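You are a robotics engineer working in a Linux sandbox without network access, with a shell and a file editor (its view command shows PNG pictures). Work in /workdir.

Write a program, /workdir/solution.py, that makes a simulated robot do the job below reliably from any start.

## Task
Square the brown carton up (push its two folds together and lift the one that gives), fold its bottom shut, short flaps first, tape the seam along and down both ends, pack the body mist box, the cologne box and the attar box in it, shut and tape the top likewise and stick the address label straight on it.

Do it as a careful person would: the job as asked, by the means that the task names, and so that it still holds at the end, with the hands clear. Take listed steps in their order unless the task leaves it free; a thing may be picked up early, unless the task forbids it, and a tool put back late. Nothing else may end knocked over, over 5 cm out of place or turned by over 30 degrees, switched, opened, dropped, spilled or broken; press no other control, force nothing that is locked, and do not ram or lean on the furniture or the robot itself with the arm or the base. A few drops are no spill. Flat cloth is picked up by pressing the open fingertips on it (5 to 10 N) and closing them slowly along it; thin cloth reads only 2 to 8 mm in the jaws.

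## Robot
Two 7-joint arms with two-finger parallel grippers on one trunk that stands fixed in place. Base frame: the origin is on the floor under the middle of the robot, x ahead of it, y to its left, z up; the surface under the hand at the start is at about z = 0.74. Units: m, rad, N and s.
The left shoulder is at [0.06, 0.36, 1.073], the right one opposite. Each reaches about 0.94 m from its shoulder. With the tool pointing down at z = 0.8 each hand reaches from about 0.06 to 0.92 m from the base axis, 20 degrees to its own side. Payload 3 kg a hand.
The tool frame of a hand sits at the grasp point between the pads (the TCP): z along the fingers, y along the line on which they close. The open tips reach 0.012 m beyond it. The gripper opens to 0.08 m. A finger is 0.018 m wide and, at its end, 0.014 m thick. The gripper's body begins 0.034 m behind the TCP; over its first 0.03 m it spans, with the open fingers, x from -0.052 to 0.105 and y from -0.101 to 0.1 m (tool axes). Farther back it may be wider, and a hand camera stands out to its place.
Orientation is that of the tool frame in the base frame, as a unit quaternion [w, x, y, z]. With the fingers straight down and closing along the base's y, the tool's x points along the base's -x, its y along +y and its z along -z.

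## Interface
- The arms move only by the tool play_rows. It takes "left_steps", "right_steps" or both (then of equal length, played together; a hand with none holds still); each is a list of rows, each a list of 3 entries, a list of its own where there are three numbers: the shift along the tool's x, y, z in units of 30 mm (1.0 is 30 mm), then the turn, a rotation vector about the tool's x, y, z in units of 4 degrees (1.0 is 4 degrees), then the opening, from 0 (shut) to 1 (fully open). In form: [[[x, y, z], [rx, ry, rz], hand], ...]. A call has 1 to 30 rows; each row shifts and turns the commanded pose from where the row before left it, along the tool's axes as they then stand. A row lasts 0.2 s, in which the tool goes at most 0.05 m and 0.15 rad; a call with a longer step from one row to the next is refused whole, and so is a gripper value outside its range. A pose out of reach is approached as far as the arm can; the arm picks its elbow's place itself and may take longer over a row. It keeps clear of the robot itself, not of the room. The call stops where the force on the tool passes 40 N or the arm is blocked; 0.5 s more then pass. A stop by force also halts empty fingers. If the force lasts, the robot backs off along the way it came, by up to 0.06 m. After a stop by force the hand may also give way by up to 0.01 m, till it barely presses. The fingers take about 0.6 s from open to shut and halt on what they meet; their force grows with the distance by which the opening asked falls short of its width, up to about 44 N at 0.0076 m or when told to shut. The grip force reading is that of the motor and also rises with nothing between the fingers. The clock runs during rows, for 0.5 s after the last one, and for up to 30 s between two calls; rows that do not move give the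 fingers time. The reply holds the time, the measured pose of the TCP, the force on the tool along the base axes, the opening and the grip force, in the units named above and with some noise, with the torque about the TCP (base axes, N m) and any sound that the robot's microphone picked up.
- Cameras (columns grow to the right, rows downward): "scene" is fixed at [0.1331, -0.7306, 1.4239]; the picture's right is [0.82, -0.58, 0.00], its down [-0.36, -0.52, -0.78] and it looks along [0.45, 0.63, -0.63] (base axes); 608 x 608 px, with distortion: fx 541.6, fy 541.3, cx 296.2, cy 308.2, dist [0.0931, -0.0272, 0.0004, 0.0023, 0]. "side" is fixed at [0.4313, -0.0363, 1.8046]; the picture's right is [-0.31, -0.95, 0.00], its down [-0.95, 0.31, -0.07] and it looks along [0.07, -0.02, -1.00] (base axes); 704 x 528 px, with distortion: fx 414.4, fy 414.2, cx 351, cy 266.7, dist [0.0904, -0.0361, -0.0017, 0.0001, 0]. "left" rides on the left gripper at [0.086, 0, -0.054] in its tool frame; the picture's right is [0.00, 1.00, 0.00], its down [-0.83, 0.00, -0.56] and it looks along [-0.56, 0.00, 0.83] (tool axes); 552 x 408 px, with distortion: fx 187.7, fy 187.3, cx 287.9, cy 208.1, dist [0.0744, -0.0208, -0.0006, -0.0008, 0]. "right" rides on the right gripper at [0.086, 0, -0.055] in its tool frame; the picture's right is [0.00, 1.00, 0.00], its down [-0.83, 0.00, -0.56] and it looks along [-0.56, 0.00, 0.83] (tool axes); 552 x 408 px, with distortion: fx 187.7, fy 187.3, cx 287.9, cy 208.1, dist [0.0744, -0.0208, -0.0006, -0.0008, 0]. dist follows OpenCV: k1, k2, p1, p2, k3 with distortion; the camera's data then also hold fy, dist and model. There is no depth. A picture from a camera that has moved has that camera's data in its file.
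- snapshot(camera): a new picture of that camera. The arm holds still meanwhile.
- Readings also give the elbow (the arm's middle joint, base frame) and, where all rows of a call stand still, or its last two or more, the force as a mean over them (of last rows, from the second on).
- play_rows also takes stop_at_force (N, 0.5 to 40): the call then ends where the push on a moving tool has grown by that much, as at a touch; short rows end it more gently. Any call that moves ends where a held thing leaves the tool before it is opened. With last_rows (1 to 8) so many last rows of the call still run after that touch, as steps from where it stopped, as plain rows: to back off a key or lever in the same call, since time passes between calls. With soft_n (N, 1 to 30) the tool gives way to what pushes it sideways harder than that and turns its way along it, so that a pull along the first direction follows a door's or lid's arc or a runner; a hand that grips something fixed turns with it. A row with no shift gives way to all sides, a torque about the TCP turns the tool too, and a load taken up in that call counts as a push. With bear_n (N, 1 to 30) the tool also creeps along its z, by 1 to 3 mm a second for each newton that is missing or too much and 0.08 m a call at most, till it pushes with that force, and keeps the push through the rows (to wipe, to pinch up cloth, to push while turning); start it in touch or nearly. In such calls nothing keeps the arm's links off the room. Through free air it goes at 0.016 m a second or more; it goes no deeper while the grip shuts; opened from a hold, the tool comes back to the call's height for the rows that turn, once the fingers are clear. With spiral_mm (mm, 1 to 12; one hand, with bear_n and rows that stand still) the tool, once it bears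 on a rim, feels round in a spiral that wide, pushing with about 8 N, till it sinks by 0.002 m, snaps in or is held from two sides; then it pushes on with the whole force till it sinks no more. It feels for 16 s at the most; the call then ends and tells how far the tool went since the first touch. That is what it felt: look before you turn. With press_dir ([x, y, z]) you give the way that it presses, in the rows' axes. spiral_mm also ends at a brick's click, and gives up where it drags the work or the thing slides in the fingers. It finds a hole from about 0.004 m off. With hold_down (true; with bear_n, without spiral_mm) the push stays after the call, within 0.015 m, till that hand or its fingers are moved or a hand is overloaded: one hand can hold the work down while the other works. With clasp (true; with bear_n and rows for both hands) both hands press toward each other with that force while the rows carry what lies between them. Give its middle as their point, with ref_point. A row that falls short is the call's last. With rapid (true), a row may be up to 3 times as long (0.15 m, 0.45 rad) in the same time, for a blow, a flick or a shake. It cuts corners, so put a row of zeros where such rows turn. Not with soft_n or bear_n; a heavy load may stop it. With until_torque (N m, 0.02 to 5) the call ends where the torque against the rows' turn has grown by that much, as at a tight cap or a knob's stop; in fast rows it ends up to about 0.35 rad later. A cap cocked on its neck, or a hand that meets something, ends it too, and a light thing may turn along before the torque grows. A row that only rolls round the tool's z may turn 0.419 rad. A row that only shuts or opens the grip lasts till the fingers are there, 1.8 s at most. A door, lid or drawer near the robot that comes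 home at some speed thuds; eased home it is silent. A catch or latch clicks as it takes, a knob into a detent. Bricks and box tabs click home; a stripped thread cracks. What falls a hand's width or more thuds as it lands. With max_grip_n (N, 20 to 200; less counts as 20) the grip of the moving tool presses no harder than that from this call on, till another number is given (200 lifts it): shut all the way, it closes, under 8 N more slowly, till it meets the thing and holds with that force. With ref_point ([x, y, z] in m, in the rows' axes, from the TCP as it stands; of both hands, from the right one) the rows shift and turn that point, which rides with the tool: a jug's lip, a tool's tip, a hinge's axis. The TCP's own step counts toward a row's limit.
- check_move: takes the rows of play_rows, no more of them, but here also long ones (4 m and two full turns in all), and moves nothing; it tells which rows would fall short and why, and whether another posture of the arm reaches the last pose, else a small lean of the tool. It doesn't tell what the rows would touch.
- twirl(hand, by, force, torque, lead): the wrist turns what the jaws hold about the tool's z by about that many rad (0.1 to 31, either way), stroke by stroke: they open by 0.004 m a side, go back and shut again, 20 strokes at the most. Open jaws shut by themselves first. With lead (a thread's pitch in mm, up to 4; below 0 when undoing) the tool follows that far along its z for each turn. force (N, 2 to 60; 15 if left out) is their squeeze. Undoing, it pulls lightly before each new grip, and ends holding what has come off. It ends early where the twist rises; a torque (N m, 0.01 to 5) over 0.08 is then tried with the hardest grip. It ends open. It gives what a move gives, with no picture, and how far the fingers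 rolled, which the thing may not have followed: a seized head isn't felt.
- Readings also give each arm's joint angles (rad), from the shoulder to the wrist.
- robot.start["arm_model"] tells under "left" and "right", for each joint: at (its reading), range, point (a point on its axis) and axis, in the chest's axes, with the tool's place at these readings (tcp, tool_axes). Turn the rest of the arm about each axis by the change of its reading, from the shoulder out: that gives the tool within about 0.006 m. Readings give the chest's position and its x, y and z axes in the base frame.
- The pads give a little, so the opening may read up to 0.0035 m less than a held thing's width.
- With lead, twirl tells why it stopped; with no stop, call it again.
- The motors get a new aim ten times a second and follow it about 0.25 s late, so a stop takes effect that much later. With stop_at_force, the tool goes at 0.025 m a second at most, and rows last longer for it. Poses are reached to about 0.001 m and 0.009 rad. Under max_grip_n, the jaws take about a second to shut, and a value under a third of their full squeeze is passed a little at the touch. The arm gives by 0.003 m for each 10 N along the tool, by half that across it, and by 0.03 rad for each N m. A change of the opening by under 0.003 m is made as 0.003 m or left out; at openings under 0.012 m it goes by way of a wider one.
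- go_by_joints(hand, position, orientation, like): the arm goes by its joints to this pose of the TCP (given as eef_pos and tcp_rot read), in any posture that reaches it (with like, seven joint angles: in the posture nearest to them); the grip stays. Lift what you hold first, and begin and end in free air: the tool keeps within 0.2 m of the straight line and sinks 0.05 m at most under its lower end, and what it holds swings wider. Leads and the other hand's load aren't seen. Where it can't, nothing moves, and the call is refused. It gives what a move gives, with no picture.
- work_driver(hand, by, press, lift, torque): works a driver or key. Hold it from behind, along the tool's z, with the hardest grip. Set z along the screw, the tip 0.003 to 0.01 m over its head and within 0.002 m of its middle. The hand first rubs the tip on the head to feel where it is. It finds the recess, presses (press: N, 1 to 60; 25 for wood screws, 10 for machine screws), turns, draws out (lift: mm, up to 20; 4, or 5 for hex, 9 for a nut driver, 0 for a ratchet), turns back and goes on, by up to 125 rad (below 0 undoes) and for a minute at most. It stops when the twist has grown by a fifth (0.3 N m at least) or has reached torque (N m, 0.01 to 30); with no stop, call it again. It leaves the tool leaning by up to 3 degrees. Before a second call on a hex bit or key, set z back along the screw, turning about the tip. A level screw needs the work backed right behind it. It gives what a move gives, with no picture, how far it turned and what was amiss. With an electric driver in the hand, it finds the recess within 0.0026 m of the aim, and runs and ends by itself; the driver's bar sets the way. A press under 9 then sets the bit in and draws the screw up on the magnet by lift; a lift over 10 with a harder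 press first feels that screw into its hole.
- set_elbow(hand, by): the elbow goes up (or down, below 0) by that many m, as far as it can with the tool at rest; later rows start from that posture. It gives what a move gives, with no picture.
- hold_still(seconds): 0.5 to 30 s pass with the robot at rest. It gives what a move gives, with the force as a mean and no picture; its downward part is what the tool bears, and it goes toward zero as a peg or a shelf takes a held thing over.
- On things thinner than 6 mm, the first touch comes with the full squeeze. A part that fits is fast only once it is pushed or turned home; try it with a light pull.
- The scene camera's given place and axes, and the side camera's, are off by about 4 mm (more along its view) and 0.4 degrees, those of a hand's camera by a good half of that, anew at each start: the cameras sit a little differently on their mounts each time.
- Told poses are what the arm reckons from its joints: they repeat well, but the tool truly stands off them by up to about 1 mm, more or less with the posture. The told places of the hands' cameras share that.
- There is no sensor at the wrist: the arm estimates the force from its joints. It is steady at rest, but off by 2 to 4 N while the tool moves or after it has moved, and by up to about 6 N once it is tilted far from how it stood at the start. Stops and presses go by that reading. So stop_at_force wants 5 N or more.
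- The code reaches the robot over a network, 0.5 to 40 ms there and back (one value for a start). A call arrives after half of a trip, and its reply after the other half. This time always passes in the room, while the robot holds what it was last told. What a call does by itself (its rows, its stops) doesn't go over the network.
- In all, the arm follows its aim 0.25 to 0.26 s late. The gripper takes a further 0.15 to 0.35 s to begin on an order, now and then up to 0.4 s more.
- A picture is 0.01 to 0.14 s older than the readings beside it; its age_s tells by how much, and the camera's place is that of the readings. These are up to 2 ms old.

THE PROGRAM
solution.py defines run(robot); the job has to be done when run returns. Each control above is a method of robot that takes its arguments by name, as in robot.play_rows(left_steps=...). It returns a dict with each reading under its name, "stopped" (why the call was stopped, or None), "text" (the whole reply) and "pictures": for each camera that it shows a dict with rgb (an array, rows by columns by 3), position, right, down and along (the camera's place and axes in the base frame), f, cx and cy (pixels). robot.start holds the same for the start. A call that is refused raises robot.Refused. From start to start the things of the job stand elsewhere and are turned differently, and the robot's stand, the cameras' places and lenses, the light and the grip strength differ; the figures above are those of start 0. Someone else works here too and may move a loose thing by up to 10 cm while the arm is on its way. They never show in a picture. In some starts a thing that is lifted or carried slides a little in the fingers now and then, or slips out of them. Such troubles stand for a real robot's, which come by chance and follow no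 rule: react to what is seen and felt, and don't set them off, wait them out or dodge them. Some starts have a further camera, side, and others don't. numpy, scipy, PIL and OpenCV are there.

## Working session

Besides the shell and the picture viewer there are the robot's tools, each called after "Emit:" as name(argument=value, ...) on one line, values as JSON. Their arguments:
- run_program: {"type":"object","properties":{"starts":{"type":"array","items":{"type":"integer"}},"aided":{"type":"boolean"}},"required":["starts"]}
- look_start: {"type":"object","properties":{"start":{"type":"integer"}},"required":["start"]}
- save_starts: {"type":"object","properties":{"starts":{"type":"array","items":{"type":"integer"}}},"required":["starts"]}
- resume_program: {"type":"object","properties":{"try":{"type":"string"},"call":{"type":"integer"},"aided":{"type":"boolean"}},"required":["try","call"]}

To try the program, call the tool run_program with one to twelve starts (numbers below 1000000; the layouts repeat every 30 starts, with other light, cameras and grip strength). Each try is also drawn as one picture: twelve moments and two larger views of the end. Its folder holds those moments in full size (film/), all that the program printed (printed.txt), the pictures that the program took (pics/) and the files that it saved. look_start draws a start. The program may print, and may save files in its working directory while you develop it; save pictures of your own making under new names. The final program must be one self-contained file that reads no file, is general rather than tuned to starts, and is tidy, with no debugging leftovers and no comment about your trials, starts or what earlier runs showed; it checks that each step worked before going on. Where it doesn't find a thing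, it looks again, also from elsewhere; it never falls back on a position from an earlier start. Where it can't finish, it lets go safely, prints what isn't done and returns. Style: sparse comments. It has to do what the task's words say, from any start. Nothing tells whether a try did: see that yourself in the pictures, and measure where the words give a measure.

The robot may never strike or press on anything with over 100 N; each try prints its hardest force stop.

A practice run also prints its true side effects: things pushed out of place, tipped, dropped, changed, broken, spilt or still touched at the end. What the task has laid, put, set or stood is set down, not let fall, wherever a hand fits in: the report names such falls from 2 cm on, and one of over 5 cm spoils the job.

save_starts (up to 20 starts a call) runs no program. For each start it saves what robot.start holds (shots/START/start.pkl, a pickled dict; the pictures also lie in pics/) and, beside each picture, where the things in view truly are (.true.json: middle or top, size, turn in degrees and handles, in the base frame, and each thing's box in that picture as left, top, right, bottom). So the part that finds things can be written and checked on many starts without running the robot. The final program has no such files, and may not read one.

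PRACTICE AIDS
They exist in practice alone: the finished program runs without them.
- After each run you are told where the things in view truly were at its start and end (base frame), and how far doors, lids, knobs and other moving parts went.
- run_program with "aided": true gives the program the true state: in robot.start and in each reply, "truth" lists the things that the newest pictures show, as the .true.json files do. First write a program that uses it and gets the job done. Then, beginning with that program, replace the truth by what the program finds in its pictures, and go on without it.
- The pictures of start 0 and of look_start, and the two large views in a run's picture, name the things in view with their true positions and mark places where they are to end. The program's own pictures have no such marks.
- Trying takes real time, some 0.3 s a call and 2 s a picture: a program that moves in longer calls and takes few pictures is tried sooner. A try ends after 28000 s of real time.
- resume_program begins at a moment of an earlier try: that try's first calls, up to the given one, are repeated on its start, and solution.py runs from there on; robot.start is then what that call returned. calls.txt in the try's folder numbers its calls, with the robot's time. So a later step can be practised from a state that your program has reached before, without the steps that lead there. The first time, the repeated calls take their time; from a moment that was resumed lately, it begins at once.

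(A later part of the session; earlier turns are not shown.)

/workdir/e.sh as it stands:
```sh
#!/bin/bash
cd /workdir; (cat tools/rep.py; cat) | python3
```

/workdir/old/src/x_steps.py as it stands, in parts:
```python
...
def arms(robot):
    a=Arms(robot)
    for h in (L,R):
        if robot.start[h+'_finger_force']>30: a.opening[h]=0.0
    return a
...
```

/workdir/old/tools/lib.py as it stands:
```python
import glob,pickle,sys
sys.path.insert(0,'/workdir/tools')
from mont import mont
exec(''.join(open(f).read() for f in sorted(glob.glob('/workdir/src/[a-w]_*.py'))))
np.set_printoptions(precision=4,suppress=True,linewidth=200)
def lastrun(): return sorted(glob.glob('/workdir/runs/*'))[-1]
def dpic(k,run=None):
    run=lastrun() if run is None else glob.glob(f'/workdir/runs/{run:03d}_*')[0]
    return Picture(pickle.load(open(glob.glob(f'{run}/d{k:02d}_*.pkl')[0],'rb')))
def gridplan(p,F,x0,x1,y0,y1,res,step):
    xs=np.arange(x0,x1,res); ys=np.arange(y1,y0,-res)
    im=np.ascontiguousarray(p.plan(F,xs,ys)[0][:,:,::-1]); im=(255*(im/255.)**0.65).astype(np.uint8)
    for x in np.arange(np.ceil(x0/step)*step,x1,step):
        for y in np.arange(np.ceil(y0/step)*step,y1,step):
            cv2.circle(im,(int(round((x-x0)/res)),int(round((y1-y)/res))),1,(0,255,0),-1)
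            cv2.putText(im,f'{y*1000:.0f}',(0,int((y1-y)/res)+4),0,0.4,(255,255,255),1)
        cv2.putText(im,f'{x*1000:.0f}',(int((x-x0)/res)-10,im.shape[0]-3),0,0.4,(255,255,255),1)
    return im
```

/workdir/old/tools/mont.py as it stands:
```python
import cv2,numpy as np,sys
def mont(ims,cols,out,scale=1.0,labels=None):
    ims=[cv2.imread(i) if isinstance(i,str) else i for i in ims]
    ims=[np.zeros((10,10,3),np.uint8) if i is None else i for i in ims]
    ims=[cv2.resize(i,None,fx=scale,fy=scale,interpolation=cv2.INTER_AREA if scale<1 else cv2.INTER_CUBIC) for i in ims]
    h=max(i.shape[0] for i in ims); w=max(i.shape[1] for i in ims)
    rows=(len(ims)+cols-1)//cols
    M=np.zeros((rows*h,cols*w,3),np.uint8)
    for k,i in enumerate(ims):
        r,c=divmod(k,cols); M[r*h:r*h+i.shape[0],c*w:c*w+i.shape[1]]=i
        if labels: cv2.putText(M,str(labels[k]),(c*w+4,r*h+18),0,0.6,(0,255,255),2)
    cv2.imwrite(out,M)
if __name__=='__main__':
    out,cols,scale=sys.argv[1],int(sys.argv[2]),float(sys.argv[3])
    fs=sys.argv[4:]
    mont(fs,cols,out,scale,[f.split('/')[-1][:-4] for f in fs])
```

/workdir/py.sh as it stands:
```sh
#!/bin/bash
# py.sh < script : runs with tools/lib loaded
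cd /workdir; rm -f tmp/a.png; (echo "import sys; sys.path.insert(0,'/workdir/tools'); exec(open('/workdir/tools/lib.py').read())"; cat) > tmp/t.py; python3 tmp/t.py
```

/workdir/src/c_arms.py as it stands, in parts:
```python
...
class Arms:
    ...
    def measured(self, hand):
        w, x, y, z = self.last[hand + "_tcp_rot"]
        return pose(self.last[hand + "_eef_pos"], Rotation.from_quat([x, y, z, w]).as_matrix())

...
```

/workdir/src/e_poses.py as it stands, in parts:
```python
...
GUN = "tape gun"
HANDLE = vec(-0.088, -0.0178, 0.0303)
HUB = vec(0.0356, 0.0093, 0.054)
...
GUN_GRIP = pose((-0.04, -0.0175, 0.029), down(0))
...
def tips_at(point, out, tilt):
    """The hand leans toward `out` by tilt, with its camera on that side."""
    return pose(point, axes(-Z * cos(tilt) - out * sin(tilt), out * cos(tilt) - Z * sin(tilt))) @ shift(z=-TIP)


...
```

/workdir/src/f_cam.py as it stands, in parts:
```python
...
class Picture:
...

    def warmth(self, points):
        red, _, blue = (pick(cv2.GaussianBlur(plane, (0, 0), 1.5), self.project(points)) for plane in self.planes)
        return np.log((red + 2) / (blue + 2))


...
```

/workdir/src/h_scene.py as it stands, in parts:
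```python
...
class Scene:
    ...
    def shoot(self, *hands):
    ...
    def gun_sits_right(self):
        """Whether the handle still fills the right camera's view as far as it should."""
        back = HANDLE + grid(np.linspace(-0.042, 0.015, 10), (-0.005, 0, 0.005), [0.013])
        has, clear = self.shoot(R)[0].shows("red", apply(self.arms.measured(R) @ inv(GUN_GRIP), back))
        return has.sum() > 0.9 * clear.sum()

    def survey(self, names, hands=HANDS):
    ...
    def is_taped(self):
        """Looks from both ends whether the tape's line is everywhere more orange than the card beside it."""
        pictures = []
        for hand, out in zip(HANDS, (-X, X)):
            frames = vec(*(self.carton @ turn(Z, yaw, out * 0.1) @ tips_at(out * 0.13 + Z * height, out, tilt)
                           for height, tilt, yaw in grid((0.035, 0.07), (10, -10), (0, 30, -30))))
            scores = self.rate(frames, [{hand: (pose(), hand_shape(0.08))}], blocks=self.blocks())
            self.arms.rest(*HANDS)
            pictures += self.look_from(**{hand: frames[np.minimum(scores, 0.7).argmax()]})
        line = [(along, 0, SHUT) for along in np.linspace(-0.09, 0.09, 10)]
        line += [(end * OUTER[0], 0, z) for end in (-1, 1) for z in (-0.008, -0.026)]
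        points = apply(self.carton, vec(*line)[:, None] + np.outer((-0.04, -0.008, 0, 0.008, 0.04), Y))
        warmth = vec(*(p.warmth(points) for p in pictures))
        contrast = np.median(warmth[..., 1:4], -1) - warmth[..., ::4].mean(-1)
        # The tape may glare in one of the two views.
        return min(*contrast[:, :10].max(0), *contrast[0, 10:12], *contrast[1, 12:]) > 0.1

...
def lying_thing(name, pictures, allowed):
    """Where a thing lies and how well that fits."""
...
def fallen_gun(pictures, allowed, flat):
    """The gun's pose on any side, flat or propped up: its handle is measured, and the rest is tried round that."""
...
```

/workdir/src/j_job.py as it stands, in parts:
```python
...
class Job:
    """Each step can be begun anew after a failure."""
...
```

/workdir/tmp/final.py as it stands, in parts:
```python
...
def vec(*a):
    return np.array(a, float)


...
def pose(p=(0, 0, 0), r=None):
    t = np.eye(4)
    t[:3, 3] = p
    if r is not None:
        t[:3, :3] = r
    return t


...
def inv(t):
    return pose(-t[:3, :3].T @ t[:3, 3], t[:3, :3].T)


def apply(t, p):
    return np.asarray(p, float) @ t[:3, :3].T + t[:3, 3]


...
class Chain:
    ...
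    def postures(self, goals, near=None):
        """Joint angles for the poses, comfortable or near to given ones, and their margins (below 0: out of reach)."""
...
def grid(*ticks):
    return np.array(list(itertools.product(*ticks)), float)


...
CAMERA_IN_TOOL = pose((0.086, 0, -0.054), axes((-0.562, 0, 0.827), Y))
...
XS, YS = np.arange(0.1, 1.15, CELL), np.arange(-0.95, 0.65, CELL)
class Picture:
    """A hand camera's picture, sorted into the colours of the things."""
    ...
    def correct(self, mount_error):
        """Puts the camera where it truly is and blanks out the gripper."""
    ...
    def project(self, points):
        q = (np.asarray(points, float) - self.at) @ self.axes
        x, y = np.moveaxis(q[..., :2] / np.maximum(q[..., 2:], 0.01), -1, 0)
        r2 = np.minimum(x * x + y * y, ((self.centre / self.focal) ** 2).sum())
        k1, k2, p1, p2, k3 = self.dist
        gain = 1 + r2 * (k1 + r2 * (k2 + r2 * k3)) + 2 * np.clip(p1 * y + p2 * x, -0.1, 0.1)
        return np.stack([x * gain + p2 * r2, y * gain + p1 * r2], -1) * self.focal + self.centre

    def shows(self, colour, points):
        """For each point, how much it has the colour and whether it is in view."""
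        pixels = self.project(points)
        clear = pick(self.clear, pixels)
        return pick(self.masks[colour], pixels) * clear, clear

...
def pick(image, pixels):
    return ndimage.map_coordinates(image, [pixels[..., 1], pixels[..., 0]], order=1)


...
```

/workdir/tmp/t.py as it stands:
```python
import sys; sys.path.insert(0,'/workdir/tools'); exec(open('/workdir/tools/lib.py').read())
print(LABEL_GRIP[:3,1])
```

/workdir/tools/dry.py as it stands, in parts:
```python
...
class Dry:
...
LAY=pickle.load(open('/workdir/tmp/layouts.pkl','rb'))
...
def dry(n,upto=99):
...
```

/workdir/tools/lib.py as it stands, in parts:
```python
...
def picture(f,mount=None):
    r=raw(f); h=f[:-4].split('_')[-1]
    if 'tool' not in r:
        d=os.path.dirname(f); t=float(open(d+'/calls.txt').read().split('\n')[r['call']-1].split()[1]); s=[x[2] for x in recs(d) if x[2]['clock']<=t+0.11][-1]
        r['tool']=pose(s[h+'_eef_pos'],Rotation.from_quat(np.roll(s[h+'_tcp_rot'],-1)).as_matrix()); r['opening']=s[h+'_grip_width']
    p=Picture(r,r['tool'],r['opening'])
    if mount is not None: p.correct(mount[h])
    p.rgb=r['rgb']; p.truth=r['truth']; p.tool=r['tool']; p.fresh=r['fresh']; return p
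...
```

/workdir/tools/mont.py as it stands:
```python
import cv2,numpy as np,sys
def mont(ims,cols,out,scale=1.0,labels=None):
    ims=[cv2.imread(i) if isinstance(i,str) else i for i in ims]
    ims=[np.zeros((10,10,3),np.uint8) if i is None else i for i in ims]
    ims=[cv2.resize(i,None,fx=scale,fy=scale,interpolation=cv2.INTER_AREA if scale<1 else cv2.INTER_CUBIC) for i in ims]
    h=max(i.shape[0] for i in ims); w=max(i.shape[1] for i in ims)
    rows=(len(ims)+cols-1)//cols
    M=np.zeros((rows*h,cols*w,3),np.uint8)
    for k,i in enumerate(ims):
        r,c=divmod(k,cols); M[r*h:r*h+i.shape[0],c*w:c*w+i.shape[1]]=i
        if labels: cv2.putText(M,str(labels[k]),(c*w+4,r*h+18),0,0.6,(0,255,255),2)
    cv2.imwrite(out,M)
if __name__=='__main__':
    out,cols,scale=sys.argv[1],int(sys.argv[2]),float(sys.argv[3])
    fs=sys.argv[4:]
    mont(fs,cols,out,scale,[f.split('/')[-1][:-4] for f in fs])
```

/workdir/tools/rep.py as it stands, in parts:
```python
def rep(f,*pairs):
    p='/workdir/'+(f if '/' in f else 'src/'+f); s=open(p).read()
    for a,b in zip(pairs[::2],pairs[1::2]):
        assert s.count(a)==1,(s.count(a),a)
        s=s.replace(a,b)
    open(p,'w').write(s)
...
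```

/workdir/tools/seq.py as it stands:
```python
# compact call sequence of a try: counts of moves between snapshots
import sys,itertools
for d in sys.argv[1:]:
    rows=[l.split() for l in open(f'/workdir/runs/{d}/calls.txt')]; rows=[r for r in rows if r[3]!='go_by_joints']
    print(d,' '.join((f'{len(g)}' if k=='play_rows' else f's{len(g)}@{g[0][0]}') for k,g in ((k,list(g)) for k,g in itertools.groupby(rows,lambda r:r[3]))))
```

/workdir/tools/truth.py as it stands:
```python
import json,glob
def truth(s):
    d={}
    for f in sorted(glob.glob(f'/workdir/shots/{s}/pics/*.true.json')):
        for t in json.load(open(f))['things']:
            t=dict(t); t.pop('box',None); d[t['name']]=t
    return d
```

```bash
cd /workdir; sed -n 1,9p tools/lib.py | cut -c1-200; cat runs/086_start150/pics/476_right.json | tr -d '\n ' | cut -c1-500; cat >> tools/lib.py <<'E'
def fromjson(f,opening=0.08):
    from PIL import Image
    import json
    d=json.load(open(f[:-3]+'json' if f.endswith('png') else f)); d['rgb']=np.array(Image.open(f[:-4]+'png' if f.endswith('json') else f).convert('RGB'))
    d.setdefault('f',d.get('fx'))
    cam=pose(d['position'],np.column_stack([d['right'],d['down'],d['along']])); tool=cam@inv(CAMERA_IN_TOOL)
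    return Picture(d,tool,opening).correct(0*X),d
def pics(r,side='*'): return sorted(glob.glob(f'{r}/pics/*_{side}.json'),key=lambda f:int(f.split('/')[-1].split('_')[0]))
E
./py.sh <<'E'
import json
for r in sorted(glob.glob('runs/08[256]_*')):
  o=[]
  for f in pics(r,'right'):
    d=json.load(open(f))
    if abs(d['along'][2]+0.53)<0.03 and d['position'][2]>1.1:
        p,d=fromjson(f,0.021)
        back = HANDLE + grid(np.linspace(-0.042, 0.015, 10), (-0.005, 0, 0.005), [0.013]); pts=apply(p.tool @ inv(GUN_GRIP), back)
        has,clear=p.shows('red',pts)
        logs=np.log(cv2.GaussianBlur(np.float32(d['rgb']),(0,0),0.8)+2); tint=logs[...,:2]-logs[...,1:]
        px=p.project(pts); t=np.array([pick(tint[...,k],px) for k in (0,1)])[:,clear>0.9]
        fg=p.project(apply(p.tool,grid([0.008], np.outer((-1, 1), 0.021 / 2 + vec(0.005, 0.008)).flat, np.linspace(-0.02, 0.006, 9))))
        o.append(f"{has.sum()/clear.sum():.2f} rg{t[0].min():.2f} gb{t[1].min():.2f}/{t[1].max():.2f} f{np.median(pick(tint[...,0],fg)):.2f},{np.median(pick(tint[...,1],fg)):.2f}")
  print(r[-3:],' | '.join(o[:3]))
E
```

```text
import glob,pickle,sys,time,os
sys.path.insert(0,'/workdir/tools')
from mont import mont
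exec(''.join(open(f).read() for f in sorted(glob.glob('/workdir/src/[a-w]_*.py'))))
np.set_printoptions(precision=4,suppress=True,linewidth=200)
def lastrun(): return sorted(glob.glob('/workdir/runs/*'))[-1]
def raw(f):
    d=pickle.load(open(f[:-4]+'.pkl','rb')); d['rgb']=np.ascontiguousarray(cv2.imread(f[:-4]+'.png')[:,:,::-1]); return d
def files(run,pat='*'): return sorted(glob.glob(f'{run}/d*{pat}*.pkl'))
{"position":[0.7732,0.0472,1.1595],"right":[0.9407,0.0393,-0.3371],"down":[-0.2548,-0.5739,-0.7782],"along":[-0.2239,0.818,-0.5299],"f":187.7,"cx":287.9,"cy":208.1,"fy":187.3,"dist":[0.0744,-0.0208,-0.0006,-0.0008,0],"model":"radial","age_s":0.045}
130 0.56 rg0.83 gb0.10/0.27 f0.16,0.08 | 0.59 rg0.87 gb0.11/0.26 f0.19,0.09
131 0.90 rg0.77 gb0.05/0.21 f0.32,0.06 | 0.79 rg0.86 gb0.08/0.20 f0.39,0.08
132 
133 1.00 rg0.76 gb-0.01/0.11 f0.03,-0.05 | 1.00 rg0.79 gb-0.00/0.11 f0.07,-0.03
134 1.00 rg0.81 gb0.10/0.33 f0.12,0.07
135 1.00 rg0.78 gb0.06/0.14 f0.07,0.03 | 1.00 rg0.76 gb0.05/0.15 f0.13,0.04
136 1.00 rg0.81 gb0.06/0.21 f0.13,0.06 | 1.00 rg0.86 gb0.06/0.22 f0.14,0.08
137 1.00 rg0.87 gb0.10/0.25 f0.15,0.07 | 1.00 rg0.87 gb0.11/0.26 f0.16,0.08
138 1.00 rg0.82 gb0.05/0.17 f0.15,0.02 | 1.00 rg0.82 gb0.05/0.11 f0.07,0.01 | 1.00 rg0.85 gb0.05/0.19 f0.23,0.04
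139 1.00 rg0.75 gb0.07/0.17 f0.15,0.04 | 1.00 rg0.87 gb0.09/0.18 f0.16,0.05
140 1.00 rg0.83 gb0.06/0.25 f0.06,0.02 | 1.00 rg0.86 gb0.07/0.26 f0.05,0.02
141 1.00 rg0.71 gb-0.01/0.17 f-0.01,-0.04 | 1.00 rg0.74 gb0.01/0.15 f-0.00,-0.04
142 1.00 rg0.81 gb0.12/0.28 f0.11,0.09 | 1.00 rg0.86 gb0.12/0.27 f0.13,0.11
143 1.00 rg0.79 gb0.06/0.21 f0.04,0.01 | 1.00 rg0.81 gb0.05/0.18 f0.03,0.01
144 1.00 rg0.85 gb0.07/0.24 f0.09,0.05 | 1.00 rg0.86 gb0.09/0.22 f0.20,0.05
145 1.00 rg0.70 gb-0.04/0.13 f-0.06,-0.06 | 1.00 rg0.76 gb-0.03/0.10 f-0.05,-0.06
146 1.00 rg0.81 gb0.00/0.13 f0.11,0.01 | 1.00 rg0.78 gb0.00/0.15 f0.12,0.02
147 1.00 rg0.81 gb0.01/0.15 f0.06,-0.03 | 1.00 rg0.82 gb0.01/0.13 f0.12,-0.02
148 1.00 rg0.80 gb0.04/0.16 f0.13,0.01 | 1.00 rg0.83 gb0.05/0.16 f0.15,0.03
149 1.00 rg0.83 gb0.08/0.25 f0.10,0.05 | 1.00 rg0.95 gb0.10/0.27 f0.17,0.10
150 1.00 rg0.82 gb0.09/0.21 f0.21,0.07 | 0.99 rg0.82 gb0.09/0.20 f0.31,0.09 | 0.99 rg0.83 gb0.09/0.22 f0.32,0.09
151 1.00 rg0.76 gb0.05/0.19 f0.07,0.02 | 1.00 rg0.77 gb0.05/0.17 f0.06,0.03
152 1.00 rg0.82 gb0.07/0.20 f0.12,0.04 | 1.00 rg0.87 gb0.07/0.21 f0.18,0.04
153 1.00 rg0.72 gb0.08/0.27 f0.00,0.03 | 1.00 rg0.74 gb0.08/0.25 f0.01,0.05
154 1.00 rg0.81 gb0.08/0.24 f0.11,0.05 | 1.00 rg0.86 gb0.09/0.26 f0.10,0.07
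155 1.00 rg0.77 gb0.05/0.20 f0.17,0.02 | 1.00 rg0.85 gb0.06/0.16 f0.16,0.03
156 1.00 rg0.79 gb-0.00/0.14 f-0.00,-0.04 | 1.00 rg0.81 gb-0.01/0.12 f0.04,-0.04
157 1.00 rg0.84 gb0.08/0.23 f0.11,0.06
158 1.00 rg0.79 gb0.08/0.22 f0.09,0.06 | 1.00 rg0.80 gb0.11/0.23 f0.12,0.10
159 1.00 rg0.74 gb-0.04/0.10 f0.08,-0.07 | 1.00 rg0.80 gb-0.06/0.06 f0.23,-0.06
```

```bash
cd /workdir; ./e.sh <<'E'
rep('f_cam.py','''    def warmth(self, points):
        red, _, blue = (pick(cv2.GaussianBlur(plane, (0, 0), 1.5), self.project(points)) for plane in self.planes)
        return np.log((red + 2) / (blue + 2))
''','''    def redness(self, points):
        """For each point, the logarithms of red over green and of red over blue."""
        logs = np.log([pick(cv2.GaussianBlur(plane, (0, 0), 1.5), self.project(points)) + 2 for plane in self.planes])
        return logs[0] - logs[1:]
''')
rep('h_scene.py','''        has, clear = self.shoot(R)[0].shows("red", apply(self.arms.measured(R) @ inv(GUN_GRIP), back))
        return has.sum() > 0.9 * clear.sum()
''','''        picture, points = self.shoot(R)[0], apply(self.arms.measured(R) @ inv(GUN_GRIP), back)
        clear = picture.shows("red", points)[1]
        return clear @ (picture.redness(points)[0] > 0.52) > 0.9 * clear.sum()
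''','p.warmth(points)','p.redness(points)[1]')
E
./py.sh <<'E'
import json
o=[]
for r in sorted(glob.glob('runs/07[89]_*')+glob.glob('runs/08*')):
  for f in pics(r,'right'):
    d=json.load(open(f))
    if abs(d['along'][2]+0.53)<0.03 and d['position'][2]>1.1:
        p,d=fromjson(f,0.021)
        back = HANDLE + grid(np.linspace(-0.042, 0.015, 10), (-0.005, 0, 0.005), [0.013]); pts=apply(p.tool @ inv(GUN_GRIP), back)
        clear=p.shows('red',pts)[1]; v=clear@(p.redness(pts)[0]>0.52)/clear.sum()
        o.append(v)
        if v<0.999: print(f,round(v,2))
print(len(o))
E
python3 tools/seq.py 086_start157 | cut -c500-1500
```

```text
112
0 1 s2@453 1 s2@456 1 s2@460 1 s2@463 11 s2@476 1 s2@479 1 s2@482 1 s2@485 20 s2@507 1 s2@510 1 s2@513 1 s2@516 11 s2@531 1 s2@534 1 s2@537 1 s2@540 11 s2@555 1 s2@558 1 s2@561 1 s2@564 11 s2@577 1 s2@580 1 s2@583 1 s2@586 15 s2@604 1 s2@607 1 s2@610 1 s2@613 1 s2@616 11 s2@629 1 s2@632 1 s2@635 1 s2@638 11 s2@651 1 s2@654 1 s2@657 1 s2@660 11 s2@673 1 s2@676 1 s2@679 1 s2@682 11 s2@695 1 s2@698 1 s2@701 1 s2@704 11 s2@718 1 s2@721 1 s2@724 1 s2@727 15 s2@745 1 s2@748 1 s2@751 1 s2@754 1 s2@757 11 s2@770 1 s2@773 1 s2@776 1 s2@779 11 s2@793 1 s2@796 1 s2@799 1 s2@802 11 s2@816 1 s2@819 1 s2@822 1 s2@825 11 s2@838 1 s2@841 1 s2@844 1 s2@847 11 s2@860 1 s2@863 1 s2@866 1 s2@869 24 s2@896 1 s2@899 1 s2@902 1 s2@905 1 s2@908 11 s2@921 1 s2@924 1 s2@927 1 s2@930 11 s2@943 1 s2@946 1 s2@949 1 s2@952 11 s2@965 1 s2@968 1 s2@971 1 s2@974 11 s2@989 1 s2@992 1 s2@995 1 s2@998 11 s2@1012 1 s2@1015 1 s2@1018 1 s2@1021 15 s2@1038 1 s2@1041 1 s2@1044 1 s2@1047 1 s2@1050 11 s2@1063 1 s2@1066 1 s2@1069
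```

```bash
cd /workdir; python3 tools/seq.py 086_start157 | cut -c380-520; ./py.sh <<'E'
import json
fs=[f for f in pics('runs/086_start157','left') if int(f.split('/')[-1].split('_')[0])>480]
sel=[f for f in fs if abs(json.load(open(f))['position'][0]-0.62)<0.03 and abs(json.load(open(f))['position'][1]-0.1)<0.03]
print(len(sel),[f.split('/')[-1][:4] for f in sel])
ims=[cv2.resize(cv2.imread(f[:-4]+'png')[110:300,170:400],None,fx=1.4,fy=1.4) for f in sel[:10]+sel[-2:]]
cv2.imwrite('tmp/a.png',np.vstack([np.hstack(ims[i:i+4]) for i in (0,4,8)]))
E
```

```text
 2 s1@351 13 s1@365 2 s2@368 7 s2@379 6 s2@387 1 s2@390 8 s2@400 14 s2@416 10 s1@428 1 s1@430 2 s1@433 2 s1@436 13 s2@450 1 s2@453 1 s2@456 1
30 ['511_', '534_', '566_', '591_', '616_', '639_', '670_', '693_', '716_', '738_', '761_', '785_', '816_', '838_', '862_', '885_', '908_', '931_', '971_', '993_', '1016', '1038', '1063', '1086', '1116', '1138', '1162', '1185', '1208', '1231']
```

View /workdir/tmp/a.png

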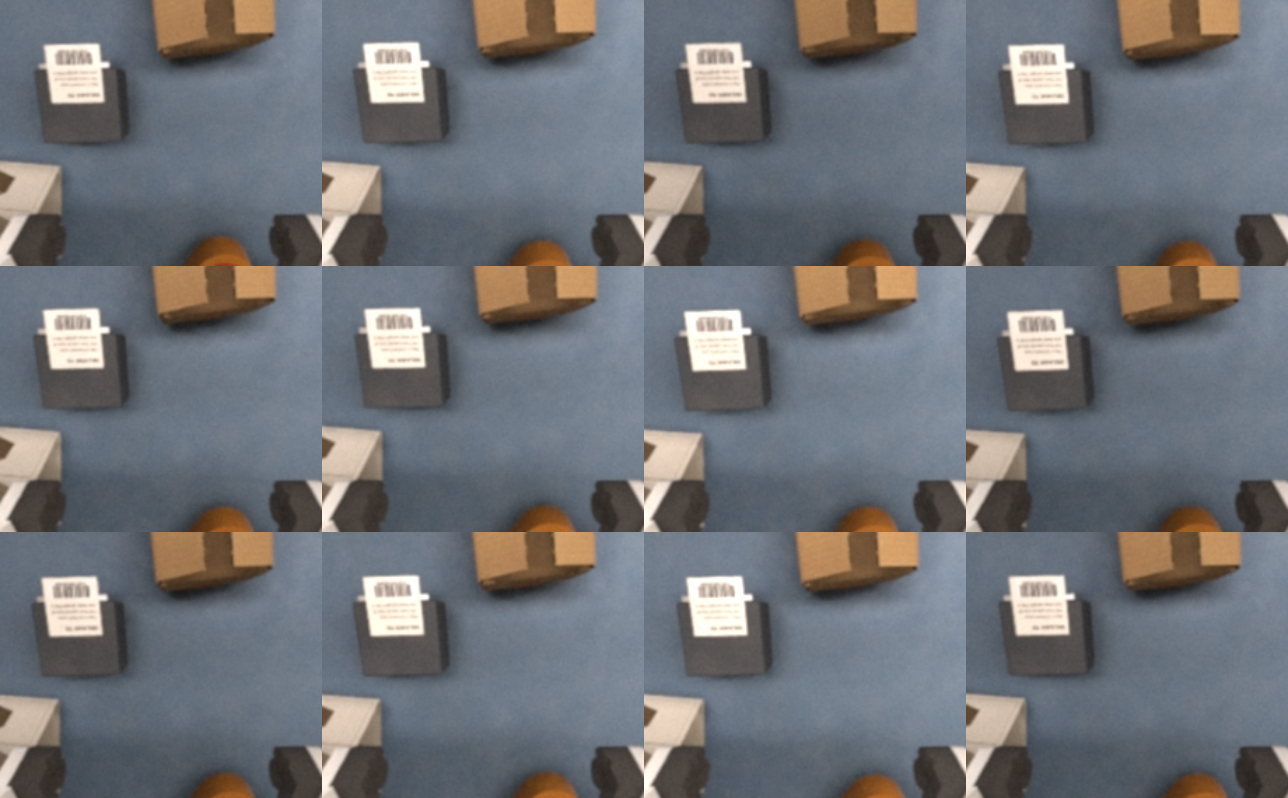

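```bash
cd /workdir; ./py.sh <<'E'
import json
n=lambda f:int(f.split('/')[-1].split('_')[0])
fs=[f for f in pics('runs/086_start157') if 495<n(f)<545]
for f in fs: print(f.split('/')[-1],np.round(json.load(open(f))['position'],2),end=' ')
a=[f for f in fs if 'left' in f]
ims=[cv2.imread(f[:-4]+'png') for f in (a[1],a[2],a[4],a[6])]
cv2.imwrite('tmp/a.png',np.vstack([np.hstack(ims[i:i+2]) for i in (0,2)]))
for k in 2,10:
    P=[fromjson(f)[0] for f in fs[k:k+8]]
    allowed=(XS[:,None]>0.22)&(YS<0.35)&(XS[:,None]<1.0)
    pl,q=fallen_gun(P,allowed,lying_thing(GUN,P,allowed)[0]); print('\n',q,pl, apply(pl,HANDLE),apply(pl,HUB-Z*.025))
E
```

```text
501_left.json [0.54 0.41 1.14] 502_right.json [ 0.54 -0.12  1.14] 504_left.json [0.42 0.2  1.2 ] 505_right.json [ 0.42 -0.36  1.2 ] 507_left.json [0.56 0.36 1.2 ] 508_right.json [ 0.56 -0.56  1.2 ] 511_left.json [0.61 0.1  1.2 ] 512_right.json [ 0.62 -0.25  1.2 ] 514_left.json [ 0.4 -0.   1.2] 515_right.json [ 0.4  -0.65  1.2 ] 528_left.json [0.42 0.2  1.2 ] 529_right.json [ 0.42 -0.36  1.2 ] 531_left.json [0.56 0.36 1.2 ] 532_right.json [ 0.56 -0.56  1.2 ] 534_left.json [0.61 0.11 1.2 ] 535_right.json [ 0.62 -0.25  1.2 ] 537_left.json [ 0.4 -0.   1.2] 538_right.json [ 0.4  -0.65  1.2 ] 
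 0.7346423355972588 [[ 0.0019 -0.9858  0.1676  0.959 ]
 [-0.9974 -0.0139 -0.0708  0.2189]
 [ 0.0722 -0.1671 -0.9833  0.8004]
 [ 0.      0.      0.      1.    ]] [0.9815 0.3048 0.7672] [0.9548 0.1812 0.7729]

 0.7586160798346961 [[-0.0691 -0.9879 -0.1386  0.979 ]
 [-0.9975  0.0669  0.0206  0.2286]
 [-0.0111  0.1397 -0.9901  0.7904]
 [ 0.      0.      0.      1.    ]] [0.9985 0.3159 0.7589] [0.9634 0.1944 0.7626]
```

View /workdir/tmp/a.png

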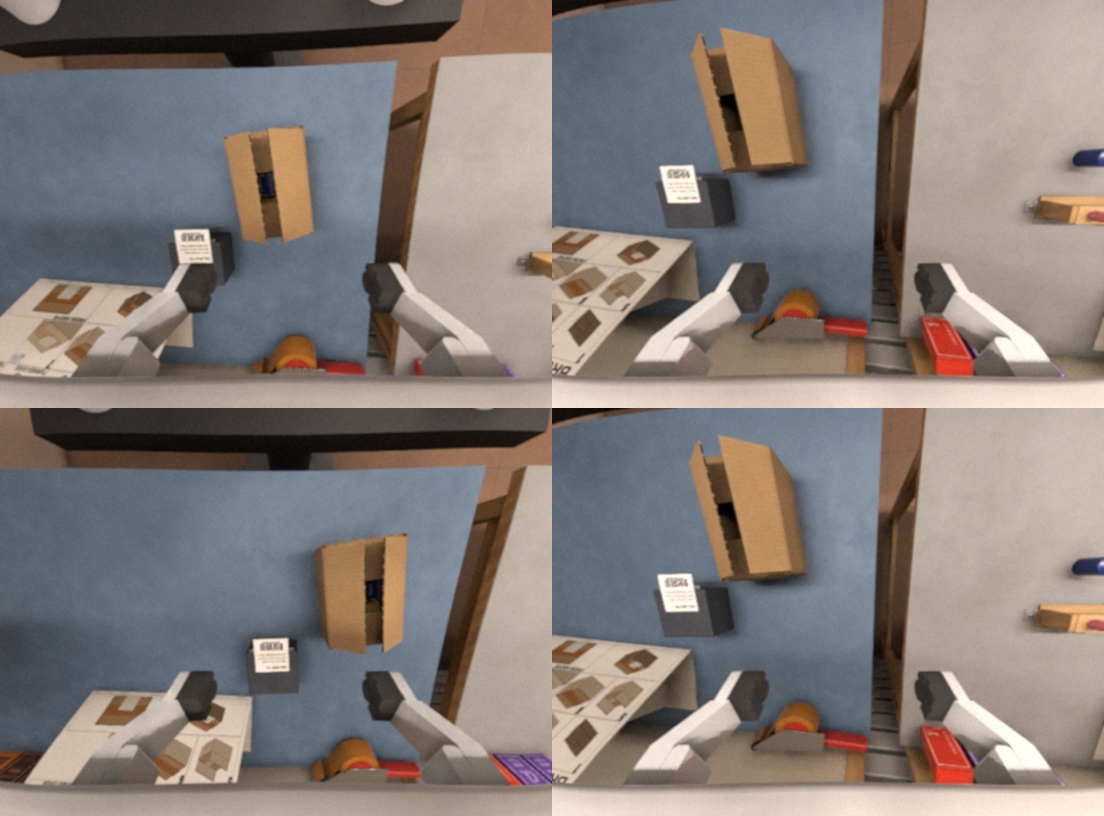

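```bash
cd /workdir; cat tools/dryg.py | cut -c1-260; cat tmp/hook.py | cut -c1-200; grep -n "BULK\|ARM_BASES" -A3 src/g_looks.py | cut -c1-160; cat mk.sh
```

```text
# Monte Carlo of fetch_gun: python3 tools/dryg.py N layouts...
import sys; _src=open('/workdir/tools/dry.py').read().split("if __name__==")[0]; exec(_src)
import copy
def sample(rng,sc):
    while True:
        side=rng.choice([1,1,0,-1,-1]); x,y,yaw=rng.uniform(sc.near+.06,.93),rng.uniform(-.75,.3),rng.uniform(-180,180)
        P={1:pose(),0:shift(z=.06)@turn(X,90),-1:shift(z=.058)@turn(Y,-5)@turn(X,180)}[side]
        P=flat_pose(x,y,TABLE,yaw)@P
        if clearance(moved(P,GUN_SHAPE),sc.around(GUN))>0: return side,P
def one(n,N,only=None):
    global LAYOUT
    LAYOUT=LAY[n]; d=Dry(n); job=Job(d); d.job=job; d.step=0; job.look(); d.step=10; sc=job.scene; out=[]
    for k in ['flat carton',*BOXES]: del sc.places[k]
    sc.carton=job.stands['top']; sc.flaps[:]=50; job.arms.rest(*HANDS); home=sc.places[GUN]; rng=np.random.default_rng(n)
    keep=copy.deepcopy((d.q,d.T,job.arms.aim,job.arms.last)); st={}
    g0=Job.grasp
    def grasp(hand,goal,*a): st['rel']=inv(goal)@sc.places[GUN]; st['n']+=1; return g0(job,hand,goal,*a)
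    def survey(*a):
        P=sc.places[GUN]; T=st.get('aim',pose())@st.get('rel',pose()); side=round(P[2,2])
        if st.pop('drawn',0): o=st['o']; sc.places[GUN]=shift(*0.095*o)@P; st['n']+=10
        elif side<0:
            t=st['aim']; f=st['way'][1][:3,3]-t[:3,3]; sc.places[GUN]=flat_pose(*t[:2,3],TABLE,deg(math.atan2(f[1],f[0])))@shift(0.133,0.018)
        else: sc.places[GUN]=flat_pose(*T[:2,3],TABLE,yaw_of(T))
        job.arms.rest(R)
    def wh(*P): w=Job.way_home(job,*P); st['way']=w[0]; return w
    def do(*a): st['drawn']=1; Job.draw_out(job,*a); st['o']=unit(min(job.arms.aim.values(),key=lambda t:t[2,3])[:2,0])
    def mg(*a): Job.move_gun(job,*a); st['aim']=job.arms.aim[R]
    job.move_gun=mg
    job.draw_out=do
    job.grasp,sc.survey,job.way_home=grasp,survey,wh
    b0=d.boxes; d.boxes=lambda:{k:v for k,v in b0().items() if k!='tape'}
    for i in range(N):
        side,P=sample(rng,sc)
        if only is not None and i!=only: continue
        d.q,d.T,job.arms.aim,job.arms.last=copy.deepcopy(keep); d.worst={}; st['n']=0; sc.places[GUN]=P; job.homes[GUN]=home; msg=''
        try: job.fetch_gun()
        except Failed as e: msg='FAILED'
        bad={t:{k:v for k,v in w.items() if v<-0.004 and 'JUMP' not in k} for t,w in d.worst.items()}
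        txt=' | '.join(t.split('.')[1].replace('fetch_gun','fg')+' '+' '.join(k if v==-1 else f'{k}={v*1000:.0f}' for k,v in sorted(w.items(),key=lambda e:e[1])[:2]) for t,w in bad.items() if w)
        out.append((side,bool(txt or msg),f'{n}/{i} side {side} {fmt(P)} goes {st["n"]} {msg} {txt}'))
    return out
if __name__=='__main__':
    import multiprocessing as mp
    if '/' in sys.argv[1]: n,i=map(int,sys.argv[1].split('/')); print(one(n,i+1,i)); sys.exit()
    with mp.Pool(2) as p: res=sum(p.starmap(one,[(int(n),int(sys.argv[1])) for n in sys.argv[2:]],1),[])
    for s in 1,0,-1:
        r=[x for x in res if x[0]==s]; print('== side',s,sum(x[1] for x in r),'of',len(r))
        for x in r:
            if x[1]: print(x[2][:190])
def test(job):
    arms, scene = job.arms, job.scene
    job.look(); home = scene.places[GUN]; lf = scene.places['leaflet']
    for k, target in enumerate(((0.69, -0.38, -168), (0.62, -0.5, -170))):
        log('== target', target)
        job.homes[GUN] = home; arms.rest(*HANDS)
        place = job.hover(GUN, lambda at: {R: above(at @ GUN_GRIP, 0.14)}) @ turn(X, 180, HANDLE)
        goal = flat_pose(*target[:2], TABLE, target[2])
        grip, *way = max((fetching(place, goal, c, 0) for c in (-X, X)), key=lambda w: scene.rate(w, AT_GUN, blocks=scene.around(GUN)).min())
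        try:
            if k == 0:
                arms.reach(right=above(grip, 0.05), grip=0.08); job.grasp(R, grip, 0.07, (0.017, 0.036), 20)
                arms.rise(R, level=way[0][2, 3], speed=0.08); arms.travel(right=way[0]); arms.move(right=way, speed=0.06)
                arms.grip([R], 0.08); job.back_off(); scene.survey([GUN], [R])
            for to in ((0.4, -0.45), (0.7, -0.7)) if k == 0 else ((0.5, -0.2), (0.3, -0.3)):
                log('== draw', to)
                job.draw_out([R], GUN, 12, lambda end: -math.dist(end[:2, 3], to)); scene.survey([GUN], [R])
        except Failed as e: log('!setup', e)
        job.back_off()
        job.lost = [GUN]; job.attempt(job.find_lost); job.attempt(job.tidy_gun)
try: test(job)
except Exception as e: log('!CRASH', _tb.format_exc()[-300:])
83:BULK = {"flat carton": [(shift(z=0.005), FLAT + 0.005)],
84-        GUN: [(shift(-0.088, -0.0175, 0.022), (0.066, 0.012, 0.022)),
85-              (shift(0.036, 0.003, 0.029), (0.052, 0.06, 0.029)),
86-              (shift(0.115, -0.03, 0.029), (0.04, 0.033, 0.029))],
--
90:ARM_BASES = [(shift(0.06, y, z), half) for y in (-0.36, 0.36)
91-             for z, half in ((0.9, (0.07, 0.07, 0.25)), (1.073, (0.07, 0.135, 0.075)))]
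#!/bin/bash
# mk.sh "py settings" [rundir step] : dev build; prints the call number to resume from
cd /workdir; cat src/[a-w]_*.py src/dev.py > solution.py; echo "$1" >> solution.py
if [ -n "$2" ]; then python3 - <<F
import zlib,base64,pickle,glob
d=glob.glob('runs/$2*')[0]; b=open(f'{d}/state{$3:02d}.z','rb').read(); print(d,'call',pickle.loads(zlib.decompress(b))['n']); open('solution.py','a').write(f'_RESUME={base64.b64encode(b)!r}\n')
F
fi
python3 -m py_compile solution.py
```

```bash
cd /workdir; cat > tmp/s14.py <<'E'
import sys; _src=open('/workdir/tools/dry.py').read().split("if __name__==")[0]; exec(_src)
np.set_printoptions(precision=2,suppress=True,linewidth=150)
LAYOUT=LAY[7]; d=Dry(7); job=Job(d); ch=job.arms.chains[L]
for tilt in 0,25,-35,-45,-55,-62:
    s=1 if tilt>=0 else -1
    print(tilt,[ch.postures([tips_at(vec(x,y,0.81),-X*s,tilt) for x in (0.8,0.85,0.9,0.96,1.0)])[1] for y in (0.19,0.0)], ch.postures(tips_at(vec(.9,.19,0.81),-X*s,tilt))[0][0])
print(ch.low,ch.high)
E
OMP_NUM_THREADS=1 python3 tmp/s14.py | cut -c1-300
```

```text
0 [array([ 0.39, -0.32, -0.62, -1.22, -1.63]), array([-0.47, -0.74, -1.21, -1.78, -2.16])] [ 0.17  1.24  0.08  0.71 -0.08  1.19  0.22]
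25 [array([ 0.41,  0.53,  0.2 , -0.42, -0.82]), array([ 0.42, -0.02, -0.54, -1.03, -1.41])] [ 0.18  1.17  0.05  1.   -0.23  0.56  0.36]
-35 [array([ 0.17,  0.28,  0.37, -0.46, -0.6 ]), array([ 0.51,  0.19, -0.48, -0.83, -1.21])] [ 0.2   1.12 -0.01  1.17 -0.38  0.27 -2.61]
-45 [array([-0.12, -0.  ,  0.18, -0.3 , -0.65]), array([ 0.5 ,  0.25, -0.39, -0.7 , -1.1 ])] [ 0.28  1.14 -0.19  1.22 -0.58  0.03 -2.3 ]
-55 [array([-0.4 , -0.24, -0.08, -0.22, -1.01]), array([ 0.51,  0.24, -0.28, -0.85, -1.1 ])] [ 0.51  1.24 -0.42  1.27  0.24 -0.23 -2.84]
-62 [array([-1.69, -0.43, -0.23, -0.27, -1.22]), array([ 0.54,  0.25, -0.29, -1.43, -1.16])] [ 0.46  1.31 -0.26  1.17  0.6  -0.38 -3.29]
[-2.86 -1.73 -2.86  0.1  -2.86 -0.58 -3.65] [2.86 1.73 2.86 3.04 2.86 3.12 2.08]
```

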